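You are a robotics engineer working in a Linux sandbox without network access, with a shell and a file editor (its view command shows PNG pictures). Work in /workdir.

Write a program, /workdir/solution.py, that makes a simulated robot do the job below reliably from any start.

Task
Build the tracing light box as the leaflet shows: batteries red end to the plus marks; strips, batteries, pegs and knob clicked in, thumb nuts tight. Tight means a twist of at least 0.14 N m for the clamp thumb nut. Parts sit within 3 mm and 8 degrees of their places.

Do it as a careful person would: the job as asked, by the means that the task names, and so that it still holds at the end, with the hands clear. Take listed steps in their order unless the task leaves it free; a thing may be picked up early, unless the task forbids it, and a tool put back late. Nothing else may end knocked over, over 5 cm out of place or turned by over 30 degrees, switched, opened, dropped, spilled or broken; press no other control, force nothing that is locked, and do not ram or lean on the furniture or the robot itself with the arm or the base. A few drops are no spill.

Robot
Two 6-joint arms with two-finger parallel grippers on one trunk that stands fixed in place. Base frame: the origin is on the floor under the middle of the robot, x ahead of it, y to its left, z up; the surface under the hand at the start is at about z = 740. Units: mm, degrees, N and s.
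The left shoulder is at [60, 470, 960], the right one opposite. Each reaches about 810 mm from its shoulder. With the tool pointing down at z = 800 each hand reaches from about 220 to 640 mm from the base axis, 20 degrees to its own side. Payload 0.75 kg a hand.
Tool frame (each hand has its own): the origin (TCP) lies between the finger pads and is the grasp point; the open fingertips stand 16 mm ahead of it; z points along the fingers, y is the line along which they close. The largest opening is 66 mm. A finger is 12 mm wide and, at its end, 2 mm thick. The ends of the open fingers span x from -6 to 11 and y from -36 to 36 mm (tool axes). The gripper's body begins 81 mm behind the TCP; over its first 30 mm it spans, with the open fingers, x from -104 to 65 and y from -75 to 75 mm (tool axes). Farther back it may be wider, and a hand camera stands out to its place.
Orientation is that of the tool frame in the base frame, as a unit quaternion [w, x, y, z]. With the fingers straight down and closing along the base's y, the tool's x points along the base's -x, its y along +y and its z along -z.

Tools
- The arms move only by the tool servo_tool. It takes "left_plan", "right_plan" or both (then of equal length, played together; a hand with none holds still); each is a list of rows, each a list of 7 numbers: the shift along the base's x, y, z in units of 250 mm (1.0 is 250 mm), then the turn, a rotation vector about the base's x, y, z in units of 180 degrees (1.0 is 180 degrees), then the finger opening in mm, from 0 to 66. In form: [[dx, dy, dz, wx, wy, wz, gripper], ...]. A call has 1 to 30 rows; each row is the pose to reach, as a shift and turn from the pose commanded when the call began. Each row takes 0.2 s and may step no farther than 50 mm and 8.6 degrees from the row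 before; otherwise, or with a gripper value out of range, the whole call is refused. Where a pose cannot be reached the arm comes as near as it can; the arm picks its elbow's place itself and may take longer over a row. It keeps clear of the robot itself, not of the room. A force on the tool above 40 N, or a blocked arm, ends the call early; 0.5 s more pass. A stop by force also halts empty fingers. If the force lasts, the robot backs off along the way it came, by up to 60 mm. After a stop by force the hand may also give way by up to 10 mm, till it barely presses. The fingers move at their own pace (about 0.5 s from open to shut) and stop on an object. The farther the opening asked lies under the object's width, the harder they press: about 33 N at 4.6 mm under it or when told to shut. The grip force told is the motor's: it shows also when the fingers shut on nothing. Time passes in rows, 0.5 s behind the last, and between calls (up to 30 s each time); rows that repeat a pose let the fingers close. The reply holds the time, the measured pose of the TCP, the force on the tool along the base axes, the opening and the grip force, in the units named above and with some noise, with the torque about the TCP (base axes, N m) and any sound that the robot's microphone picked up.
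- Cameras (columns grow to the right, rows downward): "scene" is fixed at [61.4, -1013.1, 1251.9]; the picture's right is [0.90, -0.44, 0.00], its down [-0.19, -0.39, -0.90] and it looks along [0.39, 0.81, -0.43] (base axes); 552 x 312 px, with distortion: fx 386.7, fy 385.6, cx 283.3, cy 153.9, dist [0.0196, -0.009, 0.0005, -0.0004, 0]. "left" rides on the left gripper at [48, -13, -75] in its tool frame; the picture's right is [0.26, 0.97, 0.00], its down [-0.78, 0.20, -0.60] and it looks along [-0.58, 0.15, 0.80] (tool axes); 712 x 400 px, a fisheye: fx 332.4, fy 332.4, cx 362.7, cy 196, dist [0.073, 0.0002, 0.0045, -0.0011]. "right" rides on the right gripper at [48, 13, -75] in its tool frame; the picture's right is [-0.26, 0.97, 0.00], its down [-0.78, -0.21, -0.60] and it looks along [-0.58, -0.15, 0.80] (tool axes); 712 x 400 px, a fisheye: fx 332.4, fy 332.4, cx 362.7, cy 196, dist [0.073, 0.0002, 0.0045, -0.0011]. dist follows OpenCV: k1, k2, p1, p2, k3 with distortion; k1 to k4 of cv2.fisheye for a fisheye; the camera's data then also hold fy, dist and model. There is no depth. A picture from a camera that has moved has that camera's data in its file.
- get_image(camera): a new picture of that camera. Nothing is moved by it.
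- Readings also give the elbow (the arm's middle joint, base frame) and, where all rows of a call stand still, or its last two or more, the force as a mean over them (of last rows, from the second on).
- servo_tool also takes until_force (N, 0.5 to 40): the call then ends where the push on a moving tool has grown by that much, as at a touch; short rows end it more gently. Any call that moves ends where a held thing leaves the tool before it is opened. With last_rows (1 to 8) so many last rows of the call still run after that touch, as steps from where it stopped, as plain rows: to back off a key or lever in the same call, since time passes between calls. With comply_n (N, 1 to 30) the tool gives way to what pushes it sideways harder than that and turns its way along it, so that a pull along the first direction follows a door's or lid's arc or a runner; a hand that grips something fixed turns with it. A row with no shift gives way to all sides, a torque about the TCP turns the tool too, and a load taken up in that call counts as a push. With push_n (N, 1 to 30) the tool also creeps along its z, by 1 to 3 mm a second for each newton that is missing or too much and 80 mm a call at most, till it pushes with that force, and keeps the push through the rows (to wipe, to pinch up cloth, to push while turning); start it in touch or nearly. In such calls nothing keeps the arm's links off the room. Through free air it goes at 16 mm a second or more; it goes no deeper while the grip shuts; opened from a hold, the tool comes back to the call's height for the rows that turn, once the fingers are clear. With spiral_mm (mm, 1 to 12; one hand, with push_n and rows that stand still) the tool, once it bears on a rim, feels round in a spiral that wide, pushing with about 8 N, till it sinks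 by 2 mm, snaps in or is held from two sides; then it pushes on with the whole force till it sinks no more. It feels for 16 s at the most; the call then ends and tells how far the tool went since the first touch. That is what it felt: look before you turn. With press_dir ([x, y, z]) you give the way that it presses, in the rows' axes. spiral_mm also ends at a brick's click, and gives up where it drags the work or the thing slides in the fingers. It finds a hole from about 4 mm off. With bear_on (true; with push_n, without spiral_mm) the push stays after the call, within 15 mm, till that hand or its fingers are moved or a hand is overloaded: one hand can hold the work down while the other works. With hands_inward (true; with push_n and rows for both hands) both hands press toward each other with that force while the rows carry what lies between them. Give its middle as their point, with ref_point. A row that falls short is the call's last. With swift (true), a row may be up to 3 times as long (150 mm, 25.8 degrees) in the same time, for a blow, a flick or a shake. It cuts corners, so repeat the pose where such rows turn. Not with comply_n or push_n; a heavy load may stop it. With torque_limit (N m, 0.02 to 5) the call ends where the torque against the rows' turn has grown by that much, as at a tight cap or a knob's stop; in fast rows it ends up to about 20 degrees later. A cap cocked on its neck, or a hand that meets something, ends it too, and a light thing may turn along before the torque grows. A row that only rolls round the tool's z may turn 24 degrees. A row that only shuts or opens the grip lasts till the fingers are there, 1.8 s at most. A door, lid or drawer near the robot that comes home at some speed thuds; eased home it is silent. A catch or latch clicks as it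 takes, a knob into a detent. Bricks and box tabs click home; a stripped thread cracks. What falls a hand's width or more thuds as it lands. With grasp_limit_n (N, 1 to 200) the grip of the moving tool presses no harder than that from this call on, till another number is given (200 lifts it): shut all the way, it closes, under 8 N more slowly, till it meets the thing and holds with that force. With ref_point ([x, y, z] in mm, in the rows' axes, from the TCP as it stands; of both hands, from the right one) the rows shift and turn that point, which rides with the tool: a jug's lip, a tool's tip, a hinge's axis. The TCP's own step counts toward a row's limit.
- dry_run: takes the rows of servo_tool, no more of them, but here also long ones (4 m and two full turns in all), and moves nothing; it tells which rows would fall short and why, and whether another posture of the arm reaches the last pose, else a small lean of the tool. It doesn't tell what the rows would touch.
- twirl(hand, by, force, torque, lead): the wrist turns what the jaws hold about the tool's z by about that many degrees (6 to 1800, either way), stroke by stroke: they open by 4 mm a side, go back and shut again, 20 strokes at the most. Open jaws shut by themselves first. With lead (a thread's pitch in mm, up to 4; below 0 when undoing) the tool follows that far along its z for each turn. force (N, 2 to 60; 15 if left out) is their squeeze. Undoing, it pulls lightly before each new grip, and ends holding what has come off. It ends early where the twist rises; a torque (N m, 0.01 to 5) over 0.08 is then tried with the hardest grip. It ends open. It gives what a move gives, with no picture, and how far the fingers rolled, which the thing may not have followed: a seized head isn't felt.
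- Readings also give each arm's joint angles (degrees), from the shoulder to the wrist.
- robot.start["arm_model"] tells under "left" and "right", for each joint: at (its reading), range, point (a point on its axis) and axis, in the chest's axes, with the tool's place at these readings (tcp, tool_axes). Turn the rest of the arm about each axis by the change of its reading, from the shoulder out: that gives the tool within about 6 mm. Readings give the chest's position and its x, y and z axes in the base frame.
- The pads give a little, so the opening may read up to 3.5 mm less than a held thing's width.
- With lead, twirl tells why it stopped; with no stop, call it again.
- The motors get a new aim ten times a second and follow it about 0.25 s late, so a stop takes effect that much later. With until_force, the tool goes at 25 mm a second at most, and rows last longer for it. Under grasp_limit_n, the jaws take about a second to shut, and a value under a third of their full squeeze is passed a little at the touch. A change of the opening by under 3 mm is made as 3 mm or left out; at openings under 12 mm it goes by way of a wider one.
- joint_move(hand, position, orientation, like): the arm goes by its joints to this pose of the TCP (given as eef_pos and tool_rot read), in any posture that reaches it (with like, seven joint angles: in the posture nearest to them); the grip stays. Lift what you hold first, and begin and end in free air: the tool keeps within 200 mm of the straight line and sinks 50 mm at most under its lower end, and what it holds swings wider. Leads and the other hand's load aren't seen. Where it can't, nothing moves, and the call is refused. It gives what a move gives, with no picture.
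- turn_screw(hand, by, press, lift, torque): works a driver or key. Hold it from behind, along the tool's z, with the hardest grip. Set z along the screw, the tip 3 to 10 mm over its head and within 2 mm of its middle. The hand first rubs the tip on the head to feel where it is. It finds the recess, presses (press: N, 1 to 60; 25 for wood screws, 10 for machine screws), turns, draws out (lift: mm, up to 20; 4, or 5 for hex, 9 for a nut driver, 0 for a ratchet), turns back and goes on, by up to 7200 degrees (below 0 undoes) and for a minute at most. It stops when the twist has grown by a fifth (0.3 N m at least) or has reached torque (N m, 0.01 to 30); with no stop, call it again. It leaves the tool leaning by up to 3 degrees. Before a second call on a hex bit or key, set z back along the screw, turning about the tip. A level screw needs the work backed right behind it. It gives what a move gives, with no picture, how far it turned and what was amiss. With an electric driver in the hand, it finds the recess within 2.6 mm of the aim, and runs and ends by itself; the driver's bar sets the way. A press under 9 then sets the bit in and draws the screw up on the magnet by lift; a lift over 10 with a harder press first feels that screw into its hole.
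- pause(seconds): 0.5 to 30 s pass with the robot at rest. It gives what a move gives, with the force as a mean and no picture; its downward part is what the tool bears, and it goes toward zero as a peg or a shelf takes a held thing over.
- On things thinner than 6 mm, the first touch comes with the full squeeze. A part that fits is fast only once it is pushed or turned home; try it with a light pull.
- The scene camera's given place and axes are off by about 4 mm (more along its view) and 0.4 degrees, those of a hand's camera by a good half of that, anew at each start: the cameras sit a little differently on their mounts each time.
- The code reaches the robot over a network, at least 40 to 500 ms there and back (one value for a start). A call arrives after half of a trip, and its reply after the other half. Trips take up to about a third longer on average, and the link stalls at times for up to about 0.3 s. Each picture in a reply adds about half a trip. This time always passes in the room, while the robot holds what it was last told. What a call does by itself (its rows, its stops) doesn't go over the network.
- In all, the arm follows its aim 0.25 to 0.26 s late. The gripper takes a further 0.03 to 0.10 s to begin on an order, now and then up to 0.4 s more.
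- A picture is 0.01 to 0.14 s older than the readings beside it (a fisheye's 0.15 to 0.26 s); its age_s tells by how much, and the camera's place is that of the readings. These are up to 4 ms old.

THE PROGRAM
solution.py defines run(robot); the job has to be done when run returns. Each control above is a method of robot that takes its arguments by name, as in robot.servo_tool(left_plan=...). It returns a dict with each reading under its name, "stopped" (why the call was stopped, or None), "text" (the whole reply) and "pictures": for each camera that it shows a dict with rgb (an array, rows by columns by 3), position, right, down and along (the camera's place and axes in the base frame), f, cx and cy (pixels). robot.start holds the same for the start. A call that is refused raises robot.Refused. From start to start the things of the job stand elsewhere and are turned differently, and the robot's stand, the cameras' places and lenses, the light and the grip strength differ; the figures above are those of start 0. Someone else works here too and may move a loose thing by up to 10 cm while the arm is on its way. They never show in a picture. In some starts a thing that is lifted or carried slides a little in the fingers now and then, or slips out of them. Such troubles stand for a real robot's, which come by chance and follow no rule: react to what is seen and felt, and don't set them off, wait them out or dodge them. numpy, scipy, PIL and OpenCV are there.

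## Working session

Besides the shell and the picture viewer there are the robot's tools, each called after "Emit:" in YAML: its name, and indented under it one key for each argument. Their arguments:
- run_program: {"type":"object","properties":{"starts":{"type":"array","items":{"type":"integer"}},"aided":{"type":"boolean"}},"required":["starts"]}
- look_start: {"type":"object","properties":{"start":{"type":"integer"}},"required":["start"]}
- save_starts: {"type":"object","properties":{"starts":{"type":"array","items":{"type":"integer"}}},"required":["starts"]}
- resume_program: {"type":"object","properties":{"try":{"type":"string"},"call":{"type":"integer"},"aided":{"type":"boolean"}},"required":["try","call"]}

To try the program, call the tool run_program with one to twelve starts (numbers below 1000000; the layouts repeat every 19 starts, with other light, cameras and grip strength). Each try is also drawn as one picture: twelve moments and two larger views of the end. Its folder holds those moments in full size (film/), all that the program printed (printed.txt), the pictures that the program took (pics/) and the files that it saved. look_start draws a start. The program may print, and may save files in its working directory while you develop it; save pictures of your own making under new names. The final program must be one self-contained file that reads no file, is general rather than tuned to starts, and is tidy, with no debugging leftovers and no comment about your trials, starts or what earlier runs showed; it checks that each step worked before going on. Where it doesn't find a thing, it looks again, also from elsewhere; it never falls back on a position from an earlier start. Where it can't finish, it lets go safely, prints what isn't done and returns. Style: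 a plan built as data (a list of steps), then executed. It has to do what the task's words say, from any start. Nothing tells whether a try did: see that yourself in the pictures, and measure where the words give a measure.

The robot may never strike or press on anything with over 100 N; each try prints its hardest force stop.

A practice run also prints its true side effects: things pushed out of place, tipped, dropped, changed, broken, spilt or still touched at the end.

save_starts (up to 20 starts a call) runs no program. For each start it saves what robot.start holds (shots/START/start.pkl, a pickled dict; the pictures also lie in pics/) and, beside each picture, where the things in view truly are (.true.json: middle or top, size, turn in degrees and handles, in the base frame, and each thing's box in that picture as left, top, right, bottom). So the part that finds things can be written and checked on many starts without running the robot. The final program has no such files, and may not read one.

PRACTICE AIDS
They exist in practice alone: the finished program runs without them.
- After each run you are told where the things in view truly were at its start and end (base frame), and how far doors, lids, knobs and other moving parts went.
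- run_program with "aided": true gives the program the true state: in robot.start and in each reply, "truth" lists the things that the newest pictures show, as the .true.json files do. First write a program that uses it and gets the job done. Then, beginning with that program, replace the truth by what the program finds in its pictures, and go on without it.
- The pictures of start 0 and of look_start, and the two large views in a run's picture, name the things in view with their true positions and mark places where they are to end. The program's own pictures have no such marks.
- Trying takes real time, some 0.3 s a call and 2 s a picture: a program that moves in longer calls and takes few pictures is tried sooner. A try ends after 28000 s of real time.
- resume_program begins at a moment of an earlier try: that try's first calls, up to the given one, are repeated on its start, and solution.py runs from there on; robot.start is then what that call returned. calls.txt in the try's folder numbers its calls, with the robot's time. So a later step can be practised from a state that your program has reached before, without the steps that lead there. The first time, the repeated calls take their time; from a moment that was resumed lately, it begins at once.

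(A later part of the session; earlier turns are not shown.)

```bash
cd /workdir; cat src/j_plan.py
```

```text
# ----------------------------------------------------------------------------------------------
# Choosing how to hold a part
# ----------------------------------------------------------------------------------------------

DEPTHS = {7.0: 0.0, 5.5: 0.0, 4.0: 0.15, 2.5: 0.6, 1.0: 1.2, -0.5: 1.9, -2.0: 2.8}   # fingertips beyond the middle: cost
PLAYS = {6.5: 0.0, 3.5: 0.5}                                                            # room for each finger: cost
SHALLOW = (4, 6)                                                                        # which depths allow a steep tilt
TWISTS = [[(0, -15, 15, -30, 30), (-45, 45)], [(0, -12, 12), (-25, 25, -40, 40)]]       # for short and for long parts
HOVER = 32.0


@cache
def grips(name):
    """All the ways of holding a kind of part: the tool's poses in its frame, the widths and the costs."""
    kind, found = KINDS[name], []
    for line, width, middle, cost in kind.pinches:
        for sign, turn in itertools.product((1,) if kind.round and line is X else BOTH,
                                            (0,) if kind.round and line is Z else np.arange(0, 360, 5)):
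            z = rot(line, turn) @ np.roll(line, 1)
            axes = frame(z, np.cross(sign * line, z))
            found += [(pose(middle - axes @ (TIP - depth * Z), axes), width, cost + extra) for depth, extra in DEPTHS.items()]
    tools, widths, costs = (np.array(column) for column in zip(*found))
    cameras = tools @ pose(CAMERA_PLACE, frame(CAMERA_VIEW, Y))
    seen = (kind.shape.skin[::3] - cameras[:, None, :3, 3]) @ cameras[:, :3, :3]
    unseen = (np.abs(seen[..., 0]) > 1.6 * seen[..., 2]) | (np.abs(seen[..., 1]) > 0.68 * seen[..., 2])
    return tools, widths, costs + 3 * unseen.mean(1)


def shun(arm, name, grip):
    """Makes a grip that has failed, and those much like it, dearer."""
    tools = grips(name)[0]
    like = (np.einsum("gij,ij->g", tools[:, :3, :3], grip[:3, :3]) > 2.97) & (np.linalg.norm(tools[:, :3, 3] - grip[:3, 3], axis=1) < 8)
    arm.shunned[name] = arm.shunned.get(name, 0) + 0.7 * like


def twins(kind, T):
    return T @ np.array([pose(axes=axes) for axes in kind.twins])


def tilt_of(tools):
    return np.degrees(np.arccos(np.clip(-tools[..., 2, 2], -1, 1)))


def floor_room(tools, widths):
    """Roughly how far the hand stays above the bare mat and table."""
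    tips = tools[..., :3, :3] @ TIP + tools[..., :3, 3]
    lowest_tip = tips[..., 2] - 4.8 * np.abs(tools[..., 2, 0]) - (widths / 2 + 2) * np.abs(tools[..., 2, 1])
    lowest_body = (tools[..., 2, :3] @ BODY_CORNERS.T).min(-1) + tools[..., 2, 3] - BODY_MARGIN
    return np.minimum(lowest_tip - level(tips), lowest_body - TABLE_LEVEL)


def ease(arm, tools, widths, spare=5):
    """How awkward these tool poses are for an arm; infinite where it cannot take them or the table is in the way."""
    cost = np.full(tools.shape[:-2], np.inf)
    near = tools[..., 2, 2] < -0.5
    tools = tools[near]
    joints, leeway = arm.leeway(tools)
    awkward = ((tilt_of(tools) / 38) ** 2 + (joints[:, 5] / 150) ** 2 + (joints[:, 3] / 100) ** 2
               + 2.5 * ramp(leeway, 22, 5) ** 2 + 0.6 * ramp(joints[:, 4], 35, 10)
               + 1.5 * ramp(-tools[:, 2, :3] @ CAMERA_VIEW, 0.55, 0.1) ** 2)
    cost[near] = np.where((leeway > spare) & (floor_room(tools, np.broadcast_to(widths, near.shape)[near]) > 0.4), awkward, np.inf)
    return cost


def cramped(room):
    return 0.16 * np.maximum(3.0 - room, 0) ** 2


def way_out(tool):
    """The steepest way up in which the open fingers slide off what lies between them."""
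    return unit(Z - tool[2, 1] * tool[:3, 1])


def upper_finger(tool):
    """The way to the higher of the two fingers; it shrinks to nothing where they are level."""
    return tool[:3, 1] * np.clip(tool[2, 1] / 0.3, -1, 1)


def best_tool(arms, tools, opening, others, onward, extra=0.0):
    """Of some tool poses, the easiest that has room and from which the arm can go on by a shift: arm and pose."""
    arms, scene, best = list(arms), Scene(others), (np.inf, None, None)
    costs = np.array([np.maximum(ease(arm, tools, opening), ease(arm, shifted(tools, onward), opening, 2)) + extra for arm in arms])
    for a, k in zip(*np.unravel_index(np.argsort(costs, axis=None)[:600], costs.shape)):
        if costs[a, k] >= best[0]:
            break
        room = hand_room(scene, tools[k], opening, 4)
        if room > 0.6 and costs[a, k] + cramped(room) < best[0]:
            best = costs[a, k] + cramped(room), arms[a], tools[k]
    if best[1] is None:
        raise Trouble("there is no room for the fingers")
    return best[1:]


class Site:
    """The choices of an arm for one part at some poses: costs by pose and grip, made truer on demand."""

    def __init__(self, arm, name, poses, others, chosen=slice(None), leaning=False, twists=(0,)):
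        self.lying, self.twist = np.repeat(poses, len(twists), axis=0), np.tile(np.abs(twists), len(poses))
        poses = np.array([moved(T, np.r_[0, 0, 0, 0, 0, twist]) for T in poses for twist in twists]) if any(twists) else poses
        self.arm, self.shape, self.poses, self.others = arm, KINDS[name].shape, poses, others
        self.grips, self.widths, self.own_cost = (column[chosen] for column in grips(name))
        self.own_cost = self.own_cost + arm.shunned.get(name, np.zeros(len(grips(name)[0])))[chosen]
        self.leaning = np.broadcast_to(leaning, len(poses))
        self.cost = np.full((len(poses), len(self.grips)), np.inf)
        downward = np.array(np.nonzero(poses[:, 2, :3] @ self.grips[:, :3, 2].T < -0.5))
        for m, g in np.array_split(downward, downward.size // 20000 + 1, axis=1):
            self.cost[m, g] = ease(arm, poses[m] @ self.grips[g], self.widths[g]) + self.twist[m] / 6
        self.jaws, self.scenes, self.around = np.zeros(self.cost.shape), {}, Scene(others)

    def also(self, motion):
        """Strikes out the choices at which the arm could not go on with this motion of the part."""
        m, g = np.nonzero(np.isfinite(self.cost))
        stuck = self.arm.leeway(motion @ self.poses[m] @ self.grips[g])[1] < 4
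        self.cost[m[stuck], g[stuck]] = np.inf
        return self

    def sift(self):
        """Strikes out at once the choices at which the ends of the fingers would meet something."""
        m, g = np.nonzero(np.isfinite(self.cost))
        if len(m):
            half = (self.widths[g] / 2 + min(PLAYS) + 0.15 * self.twist[m])[:, None, None] * Y
            ends, tools = finger_rings([0, 9, 27]).reshape(-1, 3) + half, self.poses[m] @ self.grips[g]
            points = np.concatenate([ends, ends * (1, -1, 1)], 1) @ tools[:, :3, :3].transpose(0, 2, 1) + tools[:, None, :3, 3]
            blocked = self.around.distance(points.reshape(-1, 3), 1).reshape(len(m), -1).min(1) < 0.4
            self.cost[m[blocked], g[blocked]] = np.inf
        return self

    def check(self, m, g):
        """Looks for room for the hand at one choice; tells whether that had been done before."""
        if self.jaws[m, g]:
            return True
        if m not in self.scenes:
            self.scenes[m] = Scene(self.others + ([] if self.leaning[m] else [(self.shape, self.lying[m])]))
        scene, tool, best = self.scenes[m], self.poses[m] @ self.grips[g], (np.inf, OPEN)
        if hand_room(self.around, tool, self.widths[g], 4) < 0.4:
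            self.cost[m, g] = np.inf
            return False
        for play, extra in [(min(PLAYS), 0.0)] if self.leaning[m] else PLAYS.items():
            jaws = self.widths[g] + 2 * play + 0.3 * self.twist[m]
            opened = shifted(tool, play * upper_finger(tool)) if self.leaning[m] else tool
            room = hand_room(scene, opened, jaws, 4)
            if room > 0.4 and hand_room(scene, shifted(opened, 12 * way_out(tool)), jaws, 4) > 0.4:
                best = min(best, (extra + cramped(room), jaws))
            if best[0] < 0.5:
                break
        self.cost[m, g] += best[0]
        self.jaws[m, g] = best[1]
        return False

    def varied(self, count):
        """The best grips that have room here, no two of them much alike, with their costs."""
        found, left = [], np.zeros(len(self.widths))
        for _ in range(900):
            total = self.own_cost + self.cost.min(0) + left
            g = total.argmin()
            if np.isinf(total[g]) or len(found) == count:
                break
            if self.check(self.cost[:, g].argmin(), g):
                found.append((g, total[g]))
                same = np.einsum("gij,ij->g", self.grips[:, :3, :3], self.grips[g, :3, :3]) > 2.985
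                left[same & (np.linalg.norm(self.grips[:, :3, 3] - self.grips[g, :3, 3], axis=1) < 12)] = np.inf
        return np.array([g for g, _ in found], int), np.array([cost for _, cost in found])


@dataclass
class Move:
    """One arm takes a part with one grip and brings it to a pose."""
    cost: float
    arm: Arm
    grip: np.ndarray     # the tool in the part's frame
    width: float
    start: np.ndarray
    end: np.ndarray
    jaws: tuple          # the openings at the start and at the end
    choice: int          # which of the poses offered the end is
    leaning: bool        # whether the part is still to fall from there
    lying: np.ndarray = None     # how the part will lie, if it is only laid down
    onward: float = 0.0          # and the cost of going on from there


def cheapest(start, end):
    """The best move from one site to another, or None."""
    for _ in range(500):
        total = start.own_cost + start.cost.min(0) + end.cost.min(0)
        g = total.argmin()
        if np.isinf(total[g]):
            break
        m, n = start.cost[:, g].argmin(), end.cost[:, g].argmin()
        if start.check(m, g) and end.check(n, g):
            return Move(total[g], start.arm, start.grips[g], start.widths[g], start.poses[m], end.poses[n],
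                        (start.jaws[m, g], end.jaws[n, g]), n, end.leaning[n])
    return None


def goal(arm, name, target, others):
    """The site of a part's place."""
    site = Site(arm, name, twins(KINDS[name], target), others).also(pose(25 * Z))
    if name == "nut":
        site.also(target @ pose(axes=rot(Z, -45)) @ inv(target))
    site.cost *= 1.4
    return site.sift()


def direct_move(goals, name, lying, others):
    """The best way of taking a part straight to one of the sites of its place, or None."""
    moves = [cheapest(Site(end.arm, name, twins(KINDS[name], lying), others).sift(), end) for end in goals]
    return min(filter(None, moves), key=lambda move: move.cost, default=None)


@cache
def leans(name, rest):
    """The turns from a way of lying out of which a part falls back into it, each with a cost."""
    kind, found = KINDS[name], [(np.eye(3), 0.0)]
    axes = kind.rests[rest][0]
    for line in (X, -X, Y, -Y):
        heights = np.array([set_down(kind, X, rot(line, a) @ axes)[2, 3] for a in range(60)])
        tipping = int(np.argmax(np.diff(heights[::2], append=-1) < 0)) * 2
        if heights.max() - heights[0] > 1 and heights[tipping] - heights[0] < 6:
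            angles = {min(tipping - margin, most) for margin, most in ((4, 40), (8, 35), (12, 30), (22, 18))}
            found += [(rot(line, a), 0.3 + a / 60 + 6 / (tipping - a)) for a in angles if a > 8]
    return found


def free_spots(others):
    """Places on the mat with room about them, spread all over it."""
    places = np.array([(x, y, 3.0) for x in np.arange(MAT_X[0] + 25, MAT_X[1] - 20, 8) for y in np.arange(MAT_Y[0] + 25, MAT_Y[1] - 20, 8)])
    room = Scene(others).distance(places, 45)
    found = []
    while room.max() > 16:
        found.append(places[room.argmax()])
        room[np.linalg.norm(places - found[-1], axis=1) < 45] = 0
    return found


def resting_places(arms, thing, goals, others):
    """Ways of laying a part on the mat: which rest, the pose, its cost, and the cost of going on, at worst and at best."""
    kind, standing = thing.kind, [(FITTINGS, HERE)] + [body for body in others if body[0] not in (BOARD, TABLE)]
    scene, found = Scene(standing), []
    for spot, (rest, (axes, period)) in itertools.product(free_spots(standing), enumerate(kind.rests)):
        for turn in np.arange(0, max(period, 1), 20):
            T = set_down(kind, spot, rot(Z, turn) @ axes)
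            outline = apply(T, kind.shape.skin[::3])
            room = scene.distance(outline, 30).min() if kind.shape.size > 20 else scene.distance(T[None, :3, 3], 45)[0] - kind.shape.size
            if room > 7 and (level(outline + 0.2 * (outline - spot)) == 0).all():
                found.append((rest, T, 1.5 * ramp(room, 20, 7) if goals else 15 * ramp(room, 28, 7)))
    rests, poses, own_cost = (np.array(column) for column in zip(*found))
    for T in thing.laid + [thing.pose]:
        alike = np.einsum("nij,tij->nt", poses[:, :3, :3], twins(kind, T)[:, :3, :3]).max(1) > 2.7
        own_cost += 3 * alike * (np.linalg.norm(poses[:, :3, 3] - T[:3, 3], axis=1) < 30)
    middle = np.mean([apply(arm.calibration.base_pose(), shoulder(arm.side)) for arm in arms], axis=0) + 280 * X
    worst = 25 + 12 * (poses[:, 2, 2] < -0.7) + 6 * (rests > 0) + np.linalg.norm((poses[:, :3, 3] - middle)[:, :2], axis=1) / 40
    best = worst.copy()
    for site, rest in itertools.product(map(copy, goals), set(rests)):
        own, tools = rests == rest, twins(kind, set_down(kind, X, kind.rests[rest][0]))[:, None] @ site.grips
        lying_cost = np.where(floor_room(tools, site.widths + 8) > 0.4, (tilt_of(tools) / 38) ** 2, np.inf)
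        site.cost, site.jaws = site.cost + lying_cost.min(0), site.jaws.copy()
        for g, cost in zip(*site.varied(8)):
            for twin in twins(kind, HERE)[np.isfinite(lying_cost[:, g])]:
                there = ease(site.arm, poses[own] @ (twin @ site.grips[g]), site.widths[g] + 8, 9)
                best[own] = np.minimum(best[own], there + cost - lying_cost[:, g].min())
    return rests, poses, own_cost, worst, best


def laying_sites(arm, thing, others, twists, rests, lying, costs):
    """An arm's sites for taking a part and for laying it down, and which resting place each choice leads to."""
    kind, start = thing.kind, twins(thing.kind, thing.pose)
    chosen = Site(arm, thing.name, start, others, twists=twists).sift().varied(22)[0]
    if not len(chosen):
        return None
    chosen = np.union1d(chosen, (chosen - chosen % len(DEPTHS))[:, None] + SHALLOW)
    far = np.linalg.norm(lying[:, :3, 3] - apply(arm.calibration.base_pose(), shoulder(arm.side)), axis=1)
    order, offers = (costs + np.maximum(far - 560, 0) / 25).argsort(), []
    for k in np.concatenate([order[rests[order] == rest][:50] for rest in set(rests)]):
        axes = kind.rests[rests[k]][0]
        for lean, cost in leans(thing.name, rests[k]):
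            T = set_down(kind, lying[k, :3, 3], lying[k, :3, :3] @ axes.T @ lean @ axes)
            offers += [(k, twin, cost) for twin in twins(kind, T)[::3 if kind.round else 1]]
    which, poses, leaning = (np.array(column) for column in zip(*offers))
    end = Site(arm, thing.name, poses, others, chosen, leaning > 0)
    end.cost += (leaning + costs[which])[:, None]
    return Site(arm, thing.name, start, others, chosen, twists=twists).sift(), end, which


def detour(arms, thing, goals, others):
    """The best move that lays a part down where it can be taken better (without goals: out of the way), or None."""
    rests, lying, own_cost, worst, onward = resting_places(arms, thing, goals, others)
    for twists in TWISTS[thing.shape.size > 30]:
        sites = list(filter(None, (laying_sites(arm, thing, others, twists, rests, lying, own_cost + onward) for arm in arms)))
        for checks in range(25, -1, -1):
            moves = [(move, which[move.choice]) for start, end, which in sites if (move := cheapest(start, end))]
            if not moves:
                break
            move, k = min(moves, key=lambda entry: entry[0].cost)
            direct = direct_move(goals, thing.name, lying[k], others) if onward[k] < worst[k] else None
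            dearer = (direct.cost if direct else worst[k]) - onward[k]
            if dearer < 1 or not checks:
                return replace(move, lying=lying[k], onward=own_cost[k] + onward[k] + dearer, cost=move.cost + dearer)
            onward[k] += dearer
            for _, end, which in sites:
                end.cost[which == k] += dearer
    return None


def next_move(arms, thing, target, others, choosy):
    """Straight to the place, or by a detour where that cannot be or (if choosy) is clearly the harder way."""
    goals = [goal(arm, thing.name, target, others) for arm in arms]
    direct = direct_move(goals, thing.name, thing.pose, others)
    if direct and (direct.cost < 5.5 or not choosy):
        return direct
    around = detour(arms, thing, goals, others)
    if direct and around and direct.cost < 1.5 + around.onward + 0.3 * (around.cost - around.onward):
        return direct
    return around or direct
```

```bash
cd /workdir; cat src/k_world.py src/l_hands.py
```

```text
# ----------------------------------------------------------------------------------------------
# Looking
# ----------------------------------------------------------------------------------------------

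SURVEY = dict(left=[(70, 290), (-185, 290), (-185, 90), (80, 70)],
              right=[(-185, -100), (-185, -300), (-185, -490), (60, -480), (90, -310), (90, -130)])
SECOND_SURVEY = dict(left=[(160, 420), (-60, 440), (-230, 420), (-60, 200), (-230, 190), (-60, 0), (140, 170)],
                     right=[(140, -30), (-60, -150), (-230, 0), (-230, -200), (-230, -400), (-60, -380), (-60, -580), (170, -560), (170, -380), (150, -220)])
STOCK = [{"panel": 1}, {"scale bar": 1}, {"peg bar": 1}, {"battery": 4}, {"strip": 5}, {"nut": 4},
         {"flat peg": 2, "round peg": 1}, {"knob": 1}]
SURE = 0.9    # the worth above which a part counts as found


class Bench:
    """The two arms, and what is known of the things before them."""

    def __init__(self, robot):
        self.robot, self.calibration, self.things = robot, Calibration(), []
        self.leaflet = pose((140, -20, TABLE_LEVEL), rot(Y, LEAFLET_LEAN))
        self.arms = {side: Arm(robot, self.calibration, side) for side in SIDE}
        self.landmark, self.in_landmark, self.heights, self.duds = BOARD, [], HEIGHTS, []
        self.home = self.begun = self.last_move = None

    def bodies(self, *but):
        held = {arm.held: arm.tool @ arm.hold for arm in self.arms.values() if arm.held}
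        return [(thing.shape, held.get(thing, thing.pose)) for thing in self.things if thing not in but]

    def renew_landmark(self):
        """The large parts that are built in count as part of the board."""
        large = [thing for thing in self.things if thing.built_in and thing.shape.size > 60]
        if large != self.in_landmark:
            self.in_landmark, self.landmark = large, joined([(BOARD, HERE)] + [(thing.shape, thing.pose) for thing in large])
            self.heights = height_map([(self.landmark, HERE)])

    def ground(self, point):
        return self.heights[np.abs(MAP_X - point[0]).argmin(), np.abs(MAP_Y - point[1]).argmin()]

    def photo(self, arm, reply=None):
        """A picture of the arm's camera, with the pose that the calibration gives it."""
        reply = reply or self.robot.get_image(camera=arm.side)
        arm.listen(reply)
        picture = Picture(reply["pictures"][arm.side])
        picture.reading = arm.side, arm.joints, arm.told
        first = Calibration.FIRST[arm.side] + 12
        own = np.eye(42)[first:first + 6]
        spread = own @ self.calibration.spread @ own.T
        if arm.held is None and arm.opening > 60 and np.trace(spread[:3, :3]) > 0.03:
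            found = finger_step(picture, self.calibration.mount(arm.side), arm.opening, spread + np.diag([0.1] * 3 + [1e-4] * 3))
            if found:
                self.calibration.learn(own, *found)
        picture.free = finger_mask(picture, self.calibration.mount(arm.side), arm.opening)
        picture.pose = self.calibration.camera(*picture.reading)
        return picture

    def register(self, picture):
        """Fits the board in the picture and learns from that; tells whether it fitted."""
        views = [(picture, self.bodies(*self.in_landmark))]
        slopes = self.calibration.board_slopes(*picture.reading)
        spread = slopes @ self.calibration.spread @ slopes.T
        ahead = picture.on_level(picture.centre - (0, 90), 0)
        sway = max(norm(picture.project(apply(moved(HERE, step), ahead)) - picture.project(ahead))
                   for step in np.linalg.cholesky(spread + 1e-9 * np.eye(6)).T)
        if sway > 6:
            rough = fit_body(views, self.landmark, HERE, spread, (40, 20), None, 100)
            picture.pose = inv(rough.pose) @ picture.pose
            fit = fit_body(views, self.landmark, HERE, spread / 9, (12, 6, 3), GRID, 60)
            fit.pose = rough.pose @ fit.pose
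        else:
            fit = fit_body(views, self.landmark, HERE, spread, (int(6 + 3 * sway), 3), GRID, 12)
        picture.match = fit.match
        if fit.match < 0.3 or fit.count < 60:
            picture.pose = self.calibration.camera(*picture.reading)
            return False
        seen = inv(fit.pose) @ self.calibration.camera(*picture.reading)
        self.calibration.learn(slopes, gap(HERE, fit.pose), fit.information / 3)
        picture.pose = seen
        return True

    def look(self, arm):
        picture = self.photo(arm)
        self.register(picture)
        return picture

    def find_board(self):
        pictures = [self.photo(arm, self.robot.start) for arm in self.arms.values()]
        board = rough_board(pictures)
        self.calibration.base = inv(board) @ self.calibration.base
        self.calibration.spread[36:, 36:] = np.diag(np.array([15, 15, 5, 0.05, 0.05, 3.0]) ** 2)
        for picture in pictures:
            picture.pose = self.calibration.camera(*picture.reading)
            self.register(picture)
        return pictures

    def surroundings(self, but=None):
        return [(BOARD, HERE), (TABLE, HERE), (LEAFLET, self.leaflet), (TRUNK, self.calibration.base_pose())] + self.bodies(but)

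    def room(self, scene, tools, opening, load=None, within=25.0):
        """How near the hand, and the points it carries, come to the scene at these tool poses."""
        return min(min(hand_room(scene, tool, opening, within),
                       within if load is None else scene.distance(apply(tool, load), within).min()) for tool in tools)

    def outward(self, arm, point):
        return heading(point - apply(self.calibration.base_pose(), shoulder(arm.side)))

    def raised(self, arm, joints, by):
        """Joint angles with the hand that much higher, and drawn in as far as the arm needs for that."""
        tool = arm.tool_at(joints)
        inward = -rot(Z, self.outward(arm, tool[:3, 3])) @ X
        options = (arm.solve(shifted(tool, by * Z + back * inward)) for back in (0, 8, 20, 40, 70, -25, -60))
        return next((found for found in options if found is not None), joints)

    def travel(self, arm, joints, jaws=None):
        """Takes the hand to these joint angles through free air."""
        if not arm.anchored:
            arm.anchor()
        scene = Scene(self.surroundings(arm.held))
        load = None if arm.held is None else apply(arm.hold, arm.held.shape.skin)
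        width = max(arm.opening, jaws or 0)
        ends = [arm.exact_joints(), joints]
        needed = min(14, self.room(scene, map(arm.tool_at, ends), width, load) - 2)
        top = max(arm.tool_at(end)[2, 3] for end in ends)
        best = (-np.inf, None)
        for rise in (None, 0, 35, 80, 140):
            over = [] if rise is None else [self.raised(arm, end, top + rise - arm.tool_at(end)[2, 3]) for end in ends]
            room = self.room(scene, map(arm.tool_at, arm.sweep(over + [joints], 22)), width, load)
            best = max(best, (room, over), key=lambda option: option[0])
            if room >= needed:
                break
        return arm.follow(arm.sweep(best[1] + [joints], 36 if arm.held is None else 28), jaws)

    def park(self, arm):
        joints = arm.solve(self.calibration.base_pose() @ pose((330, -430 * SIDE[arm.side], 990), DOWN))
        if np.abs(joints - arm.joints).max() > 6:
            self.travel(arm, joints)

    def viewpoint(self, arm, point, distance, swing=0):
        """Joint angles from which the arm's camera sees a point clear of the fingers, steeply from above."""
        scene, mount = Scene(self.surroundings(arm.held)), self.calibration.mount(arm.side)
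        aim = apply(mount, distance * unit((0, -0.28, 1)))
        for tilt, less in itertools.product((-12, -4, 4, 12, 20, 30, 40), (1, 0.5)):
            axes = rot(Z, self.outward(arm, point)) @ rot(Y, -tilt) @ rot(Z, swing * less) @ DOWN
            tool = pose(point - axes @ aim, axes)
            joints = arm.solve(tool)
            if joints is not None and self.room(scene, [tool], OPEN) > 18:
                return joints
        return None

    def survey(self, round_trip):
        pictures = []
        for side, places in round_trip.items():
            arm = self.arms[side]
            self.make_way(arm)
            for place in places:
                joints = self.viewpoint(arm, np.r_[place, 0.0], 245)
                if joints is not None:
                    self.travel(arm, joints, OPEN)
                    pictures.append(self.look(arm))
        return pictures

    def make_way(self, arm):
        for other in self.arms.values():
            if other is not arm:
                self.park(other)

    def free_cells(self):
        ahead, aside = np.moveaxis((MAP - self.leaflet[:2, 3]) @ rot(Z, heading(self.leaflet[:, 0]))[:2, :2], -1, 0)
        return (ahead < -4) | (np.abs(aside) > 212 + 0.5 * ahead)

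    def missing(self):
        """For each group of like kinds, how many of each have not been found."""
        names = [thing.name for thing in self.things]
        groups = [{name: count - names.count(name) for name, count in group.items() if count > names.count(name)} for group in STOCK]
        return [group for group in groups if group]

    def take_stock(self, pictures):
        """Finds what is missing; places where a closer look showed nothing come last."""
        allowed = self.free_cells()
        for duds in (self.duds, [])[not self.duds:]:
            for wanted in self.missing():
                near = [np.linalg.norm(MAP - dud.pose[:2, 3], axis=2) < 15 for dud in duds if dud.name in wanted]
                self.things += search(wanted, pictures, [(BOARD, HERE)] + self.bodies(), self.heights, allowed & ~np.any(near, axis=0))
# ----------------------------------------------------------------------------------------------
# Taking, carrying and putting down
# ----------------------------------------------------------------------------------------------

def turned_spread(axes, deviations):
    """The covariance of a step whose deviations are given along these axes."""
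    both = np.kron(np.eye(2), axes[:3, :3])
    return both @ np.diag(np.square(deviations)) @ both.T


def nearest_twin(kind, T, like):
    return max(twins(kind, T), key=lambda twin: np.trace(twin[:3, :3].T @ like[:3, :3]))


class Hands(Bench):

    def refit(self, thing, pictures):
        """Fits a loose part afresh in close pictures, in whichever way it lies; tells whether it is there."""
        views, kind = [(picture, [(BOARD, HERE)] + self.bodies(thing)) for picture in pictures], thing.kind
        flat = on_flat_ground(kind, thing.pose)
        spread = lying_spread(2.5, 0.6 if flat else 2.5, 1.5 if flat else 5, 3 if kind.shape.size > 20 else 8)
        guess = settled(kind, thing.pose) if flat and askew(kind, thing.pose) < 15 else thing.pose
        fit = fit_part(kind, views, guess, spread, (16, 7, 3))
        accounts = [(worth_of(kind, fit, views) + 0.03, fit)]
        if len(kind.rests) > 1 and (kind.shape.size < 20 or accounts[0][0] < 1.25):
            points = apply(fit.pose, kind.shape.skin)
            spot = np.r_[(points.min(0) + points.max(0))[:2] / 2, level(fit.pose[:3, 3]) if flat else points[:, 2].min()]
            accounts += identify(kind, spot, heading(fit.pose[:, 0]), views)
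        thing.worth, fit = best_of(accounts)
        thing.ambiguous = any(worth > thing.worth - 0.06 and angle(other.pose[:3, 2], fit.pose[:3, 2]) > 35 for worth, other in accounts)
        if thing.worth > 0.7:
            thing.pose = nearest_twin(kind, fit.pose, thing.pose)
        trace("refit", thing, pictures[-1])
        return thing.worth > 0.7

    def refit_held(self, arm):
        """Looks how the part sits in the fingers, and gives its pose."""
        picture = self.look(arm)
        tool = picture.pose @ inv(self.calibration.mount(arm.side))
        views, kind = [(picture, [(BOARD, HERE)] + self.bodies(arm.held))], arm.held.kind
        fit = fit_body(views, kind.shape, tool @ arm.hold, turned_spread(tool, (1.2, 0.3, 1.2, 0.4, 3, 0.6)), (14, 6, 3), None, 40)
        slid = fit_part(kind, views, tool @ arm.hold, turned_spread(tool, (4, 0.5, 4, 1, 10, 1.5)), (30, 12, 5, 3))
        if slid.match > fit.match + 0.08 or kind.pitch and slid.match > 0.3 and led_slip(kind, fit.pose, views):
            fit = slid
        trace("held", arm, fit, picture, fit is slid)
        if fit.match > 0.25:
            arm.hold = inv(tool) @ fit.pose
        return tool @ arm.hold

    def reach_for(self, arm, tool, jaws=None):
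        joints = arm.solve(tool, 0)
        if joints is None:
            raise Trouble("a place is out of reach")
        if not (self.travel(arm, joints, jaws) or self.travel(arm, joints, jaws)):
            raise Trouble("the way is blocked")

    def relocate(self, thing, pictures, within):
        """Looks for a part near where it was, however it may lie now; tells whether it is there."""
        allowed = self.free_cells() & (np.linalg.norm(MAP - thing.pose[:2, 3], axis=2) < within)
        found = search({thing.name: 1}, pictures, [(BOARD, HERE)] + self.bodies(thing), self.heights, allowed)
        if found:
            thing.pose = found[0].pose
        trace("relocate", thing, pictures[-1], bool(found))
        return bool(found) and self.refit(thing, pictures)

    def sight(self, thing, arm):
        """Makes sure of how a part lies that the arm's camera faces; in doubt it looks from other sides too."""
        pictures = [self.look(arm)]
        there = self.refit(thing, pictures) or self.relocate(thing, pictures, 130)
        for swing in (75, -75, 150):
            if there and thing.worth > 1.0 and not thing.ambiguous:
                break
            joints = self.viewpoint(arm, thing.pose[:3, 3], 150 if there else 230, swing)
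            if joints is not None:
                self.travel(arm, joints, OPEN)
                pictures.append(self.look(arm))
                there = self.refit(thing, pictures) or self.relocate(thing, pictures, 130)
        if not there:
            self.things.remove(thing)
            self.duds.append(thing)
            raise Trouble(f"the {thing.name} is not where it was")

    def take(self, thing, move):
        """Takes a part as planned, unless a close look shows that it lies otherwise; tells which."""
        arm, planned = move.arm, thing.pose
        aim = inv(planned) @ move.start @ move.grip
        self.make_way(arm)
        self.reach_for(arm, shifted(planned @ aim, HOVER * way_out(planned @ aim)), OPEN)
        self.sight(thing, arm)
        tool, change = thing.pose @ aim, gap(planned, thing.pose)
        if norm(change[:3]) > 6 or norm(change[3:]) > 10 or arm.solve(tool, 1) is None:
            return False
        if norm(gap(arm.tool, tool)[:3]) > HOVER + 12:
            self.reach_for(arm, shifted(tool, HOVER * way_out(tool)), OPEN)
        self.last_move = move
        for _ in range(3):
            arm.glide(shifted(tool, 12 * way_out(tool)), 10, move.jaws[0])
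            arm.glide(tool, 6)
            if norm(arm.miss(tool)) > 1.8:
                arm.glide(tool, 6)
            if norm(arm.miss(tool)) < 2.6:
                break
        trace("miss", arm.miss(tool))
        arm.set_jaws(0)
        squared, lying = tool @ inv(move.grip), nearest_twin(thing.kind, thing.pose, move.start)
        twist = norm(gap(squared, lying)[3:])
        if not move.width - 4.5 < arm.opening < move.width + 2 + 0.15 * twist:
            arm.set_jaws(max(move.jaws[0], arm.opening + 5))
            thing.setbacks += 1
            raise Trouble(f"the fingers missed the {thing.name}")
        jammed = np.clip((arm.opening - move.width + 0.5) / 0.2 / twist, 0, 1) if twist > 8 else 0
        arm.held, arm.hold = thing, inv(arm.tool) @ moved(squared, jammed * gap(squared, lying))
        arm.hold[1, 3] = inv(move.grip)[1, 3]
        arm.glide(shifted(arm.tool, 25 * Z), 10)
        return True

    def let_go(self, arm, jaws):
        """Opens the fingers and draws them up off the part."""
        arm.relax()
        if arm.held:
            arm.held.pose, arm.held = arm.tool @ arm.hold, None
        arm.set_jaws(jaws)
        self.withdraw(arm)

    def withdraw(self, arm):
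        for by in (14, 9, 4):
            if arm.solve(shifted(arm.tool, by * way_out(arm.tool)), -3) is not None:
                arm.glide(shifted(arm.tool, by * way_out(arm.tool)), 7)
                break
        arm.follow(arm.sweep([self.raised(arm, arm.exact_joints(), 30 - by)], 8))
        arm.set_jaws(OPEN)

    def lay(self, move):
        """Lays the held part down on the mat, so that it comes to lie as planned."""
        arm, thing = move.arm, move.arm.held
        self.reach_for(arm, shifted(move.end @ move.grip, 20 * Z))
        self.refit_held(arm)
        tool = move.end @ inv(arm.hold)
        if abs(gap(tool, move.end @ move.grip)[5]) > 12 or np.isinf(ease(arm, tool[None], move.width, 1)[0]):
            axes = (move.end @ move.grip @ arm.hold)[:3, :3]
            tool = set_down(thing.kind, move.end[:3, 3], axes) @ inv(arm.hold)
        tool[2, 3] += max(0.4 - floor_room(tool, move.width), 0)
        arm.glide(shifted(tool, -0.8 * Z), 6)
        arm.held, thing.pose, thing.laid = None, move.lying, thing.laid + [move.lying]
        arm.set_jaws(move.jaws[1])
        if move.leaning:
            arm.glide(shifted(arm.tool, 16 * unit(-tool[:3, 2] * (1, 1, 0.3))), 3)
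        self.withdraw(arm)
        self.sight(thing, arm)

    def fetch(self, thing, target):
        """Takes a part so that it can be brought to its place, laying it down on the way if need be."""
        laid = 0
        for _ in range(9):
            move = next_move(self.arms.values(), thing, target, self.surroundings(thing), laid < 2)
            trace("move", thing, move)
            if move is None and not self.unblock(thing):
                break
            if move and self.take(thing, move):
                if move.lying is None:
                    return move
                self.lay(move)
                laid += 1
        thing.setbacks += 1
        raise Trouble(f"the {thing.name} cannot be taken")

    def move_aside(self, thing):
        """Lays a part on a free spot of the mat; tells whether there is a way to."""
        for _ in range(3):
            move = detour(self.arms.values(), thing, [], self.surroundings(thing))
            trace("move", thing, move)
            if move is None:
                return False
            if self.take(thing, move):
                self.lay(move)
                return True
        return False

    def unblock(self, thing):
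        """Takes away a loose part that lies close beside this one; tells whether there was one."""
        outline = apply(thing.pose, thing.shape.skin)
        gaps = {other: Scene([(other.shape, other.pose)]).distance(outline, 30).min()
                for other in self.things if other is not thing and not other.built_in and other.shape.size < 60}
        return any(self.move_aside(other) for other in sorted(gaps, key=gaps.get) if gaps[other] < 22)

    def put_aside(self, arm):
        """Lays the held part on a free spot of the mat, as it is held or with the hand more upright."""
        thing, others = arm.held, self.surroundings(arm.held)
        self.travel(arm, self.raised(arm, arm.exact_joints(), 25))
        held, standing = self.refit_held(arm), [(FITTINGS, HERE)] + others[2:]
        scene, ahead = Scene(standing), arm.tool[:3, 2]
        ways = list(itertools.product(np.arange(0, tilt_of(arm.tool) + 1, 20), free_spots(standing), np.arange(0, 360, 20)))
        poses = np.array([set_down(thing.kind, spot, rot(Z, turn) @ rot(np.cross(Z, ahead), raised) @ held[:3, :3]) for raised, spot, turn in ways])
        costs = np.array([way[0] / 4 + 10 * ramp(scene.distance(apply(T, thing.shape.skin[::3]), 15).min(), 15, 0) for way, T in zip(ways, poses)])
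        tools = poses @ inv(arm.hold)
        tools[:, 2, 3] += np.maximum(1.5 - floor_room(tools, arm.opening + 12), 0)
        tool = best_tool([arm], tools, arm.opening + 12, others, 20 * Z, costs + tools[:, 2, 3] / 5)[1]
        self.reach_for(arm, shifted(tool, 20 * Z))
        arm.glide(tool, 6)
        self.let_go(arm, arm.opening + 12)

    def recover(self, thing):
        """Frees the hands after a trouble, and looks where the part has got to."""
        for arm in self.arms.values():
            if arm.held and arm.opening > EMPTY:
                self.put_aside(arm)
            elif arm.held:
                below = (arm.tool @ arm.hold)[:3, 3]
                arm.held.pose = shifted(set_down(arm.held.kind, below, arm.held.kind.rests[0][0]), self.ground(below) * Z)
                arm.held = None
            if arm.jaws < OPEN:
                self.let_go(arm, arm.jaws or (arm.opening + 7) * (arm.opening > EMPTY))
        self.calibration.board_moved(1.5, 0.3)
        if thing in self.things:
            point = thing.pose[:3, 3]
            for arm in sorted(self.arms.values(), key=lambda arm: -arm.leeway(pose(point, DOWN))[1]):
                joints = self.viewpoint(arm, point, 190)
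                if joints is not None:
                    self.make_way(arm)
                    self.travel(arm, joints, OPEN)
                    return self.sight(thing, arm)

    def choose(self, name, target):
        """The loose part of a kind that is best taken next; if none is known, it is looked for."""
        for round_trip in (SECOND_SURVEY, SURVEY, None):
            self.duds += [thing for thing in self.things if thing.setbacks > 2 and not thing.built_in]
            self.things = [thing for thing in self.things if thing not in self.duds]
            loose = [thing for thing in self.things if thing.name == name and not thing.built_in]
            if loose or round_trip is None:
                break
            self.take_stock(self.survey(round_trip))
            trace("stock", self)
        if not loose:
            raise Trouble(f"no {name} can be found")

        def effort(thing):
            others = self.surroundings(thing)
            move = direct_move([goal(arm, name, target, others) for arm in self.arms.values()], name, thing.pose, others)
            return (move.cost if move else 20) + 6 * ramp(thing.worth, 1.1, 0.6) + 25 * thing.setbacks - 20 * (thing is self.begun)
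        self.begun = loose[0] if len(loose) == 1 else min(loose, key=effort)
        return self.begun
```

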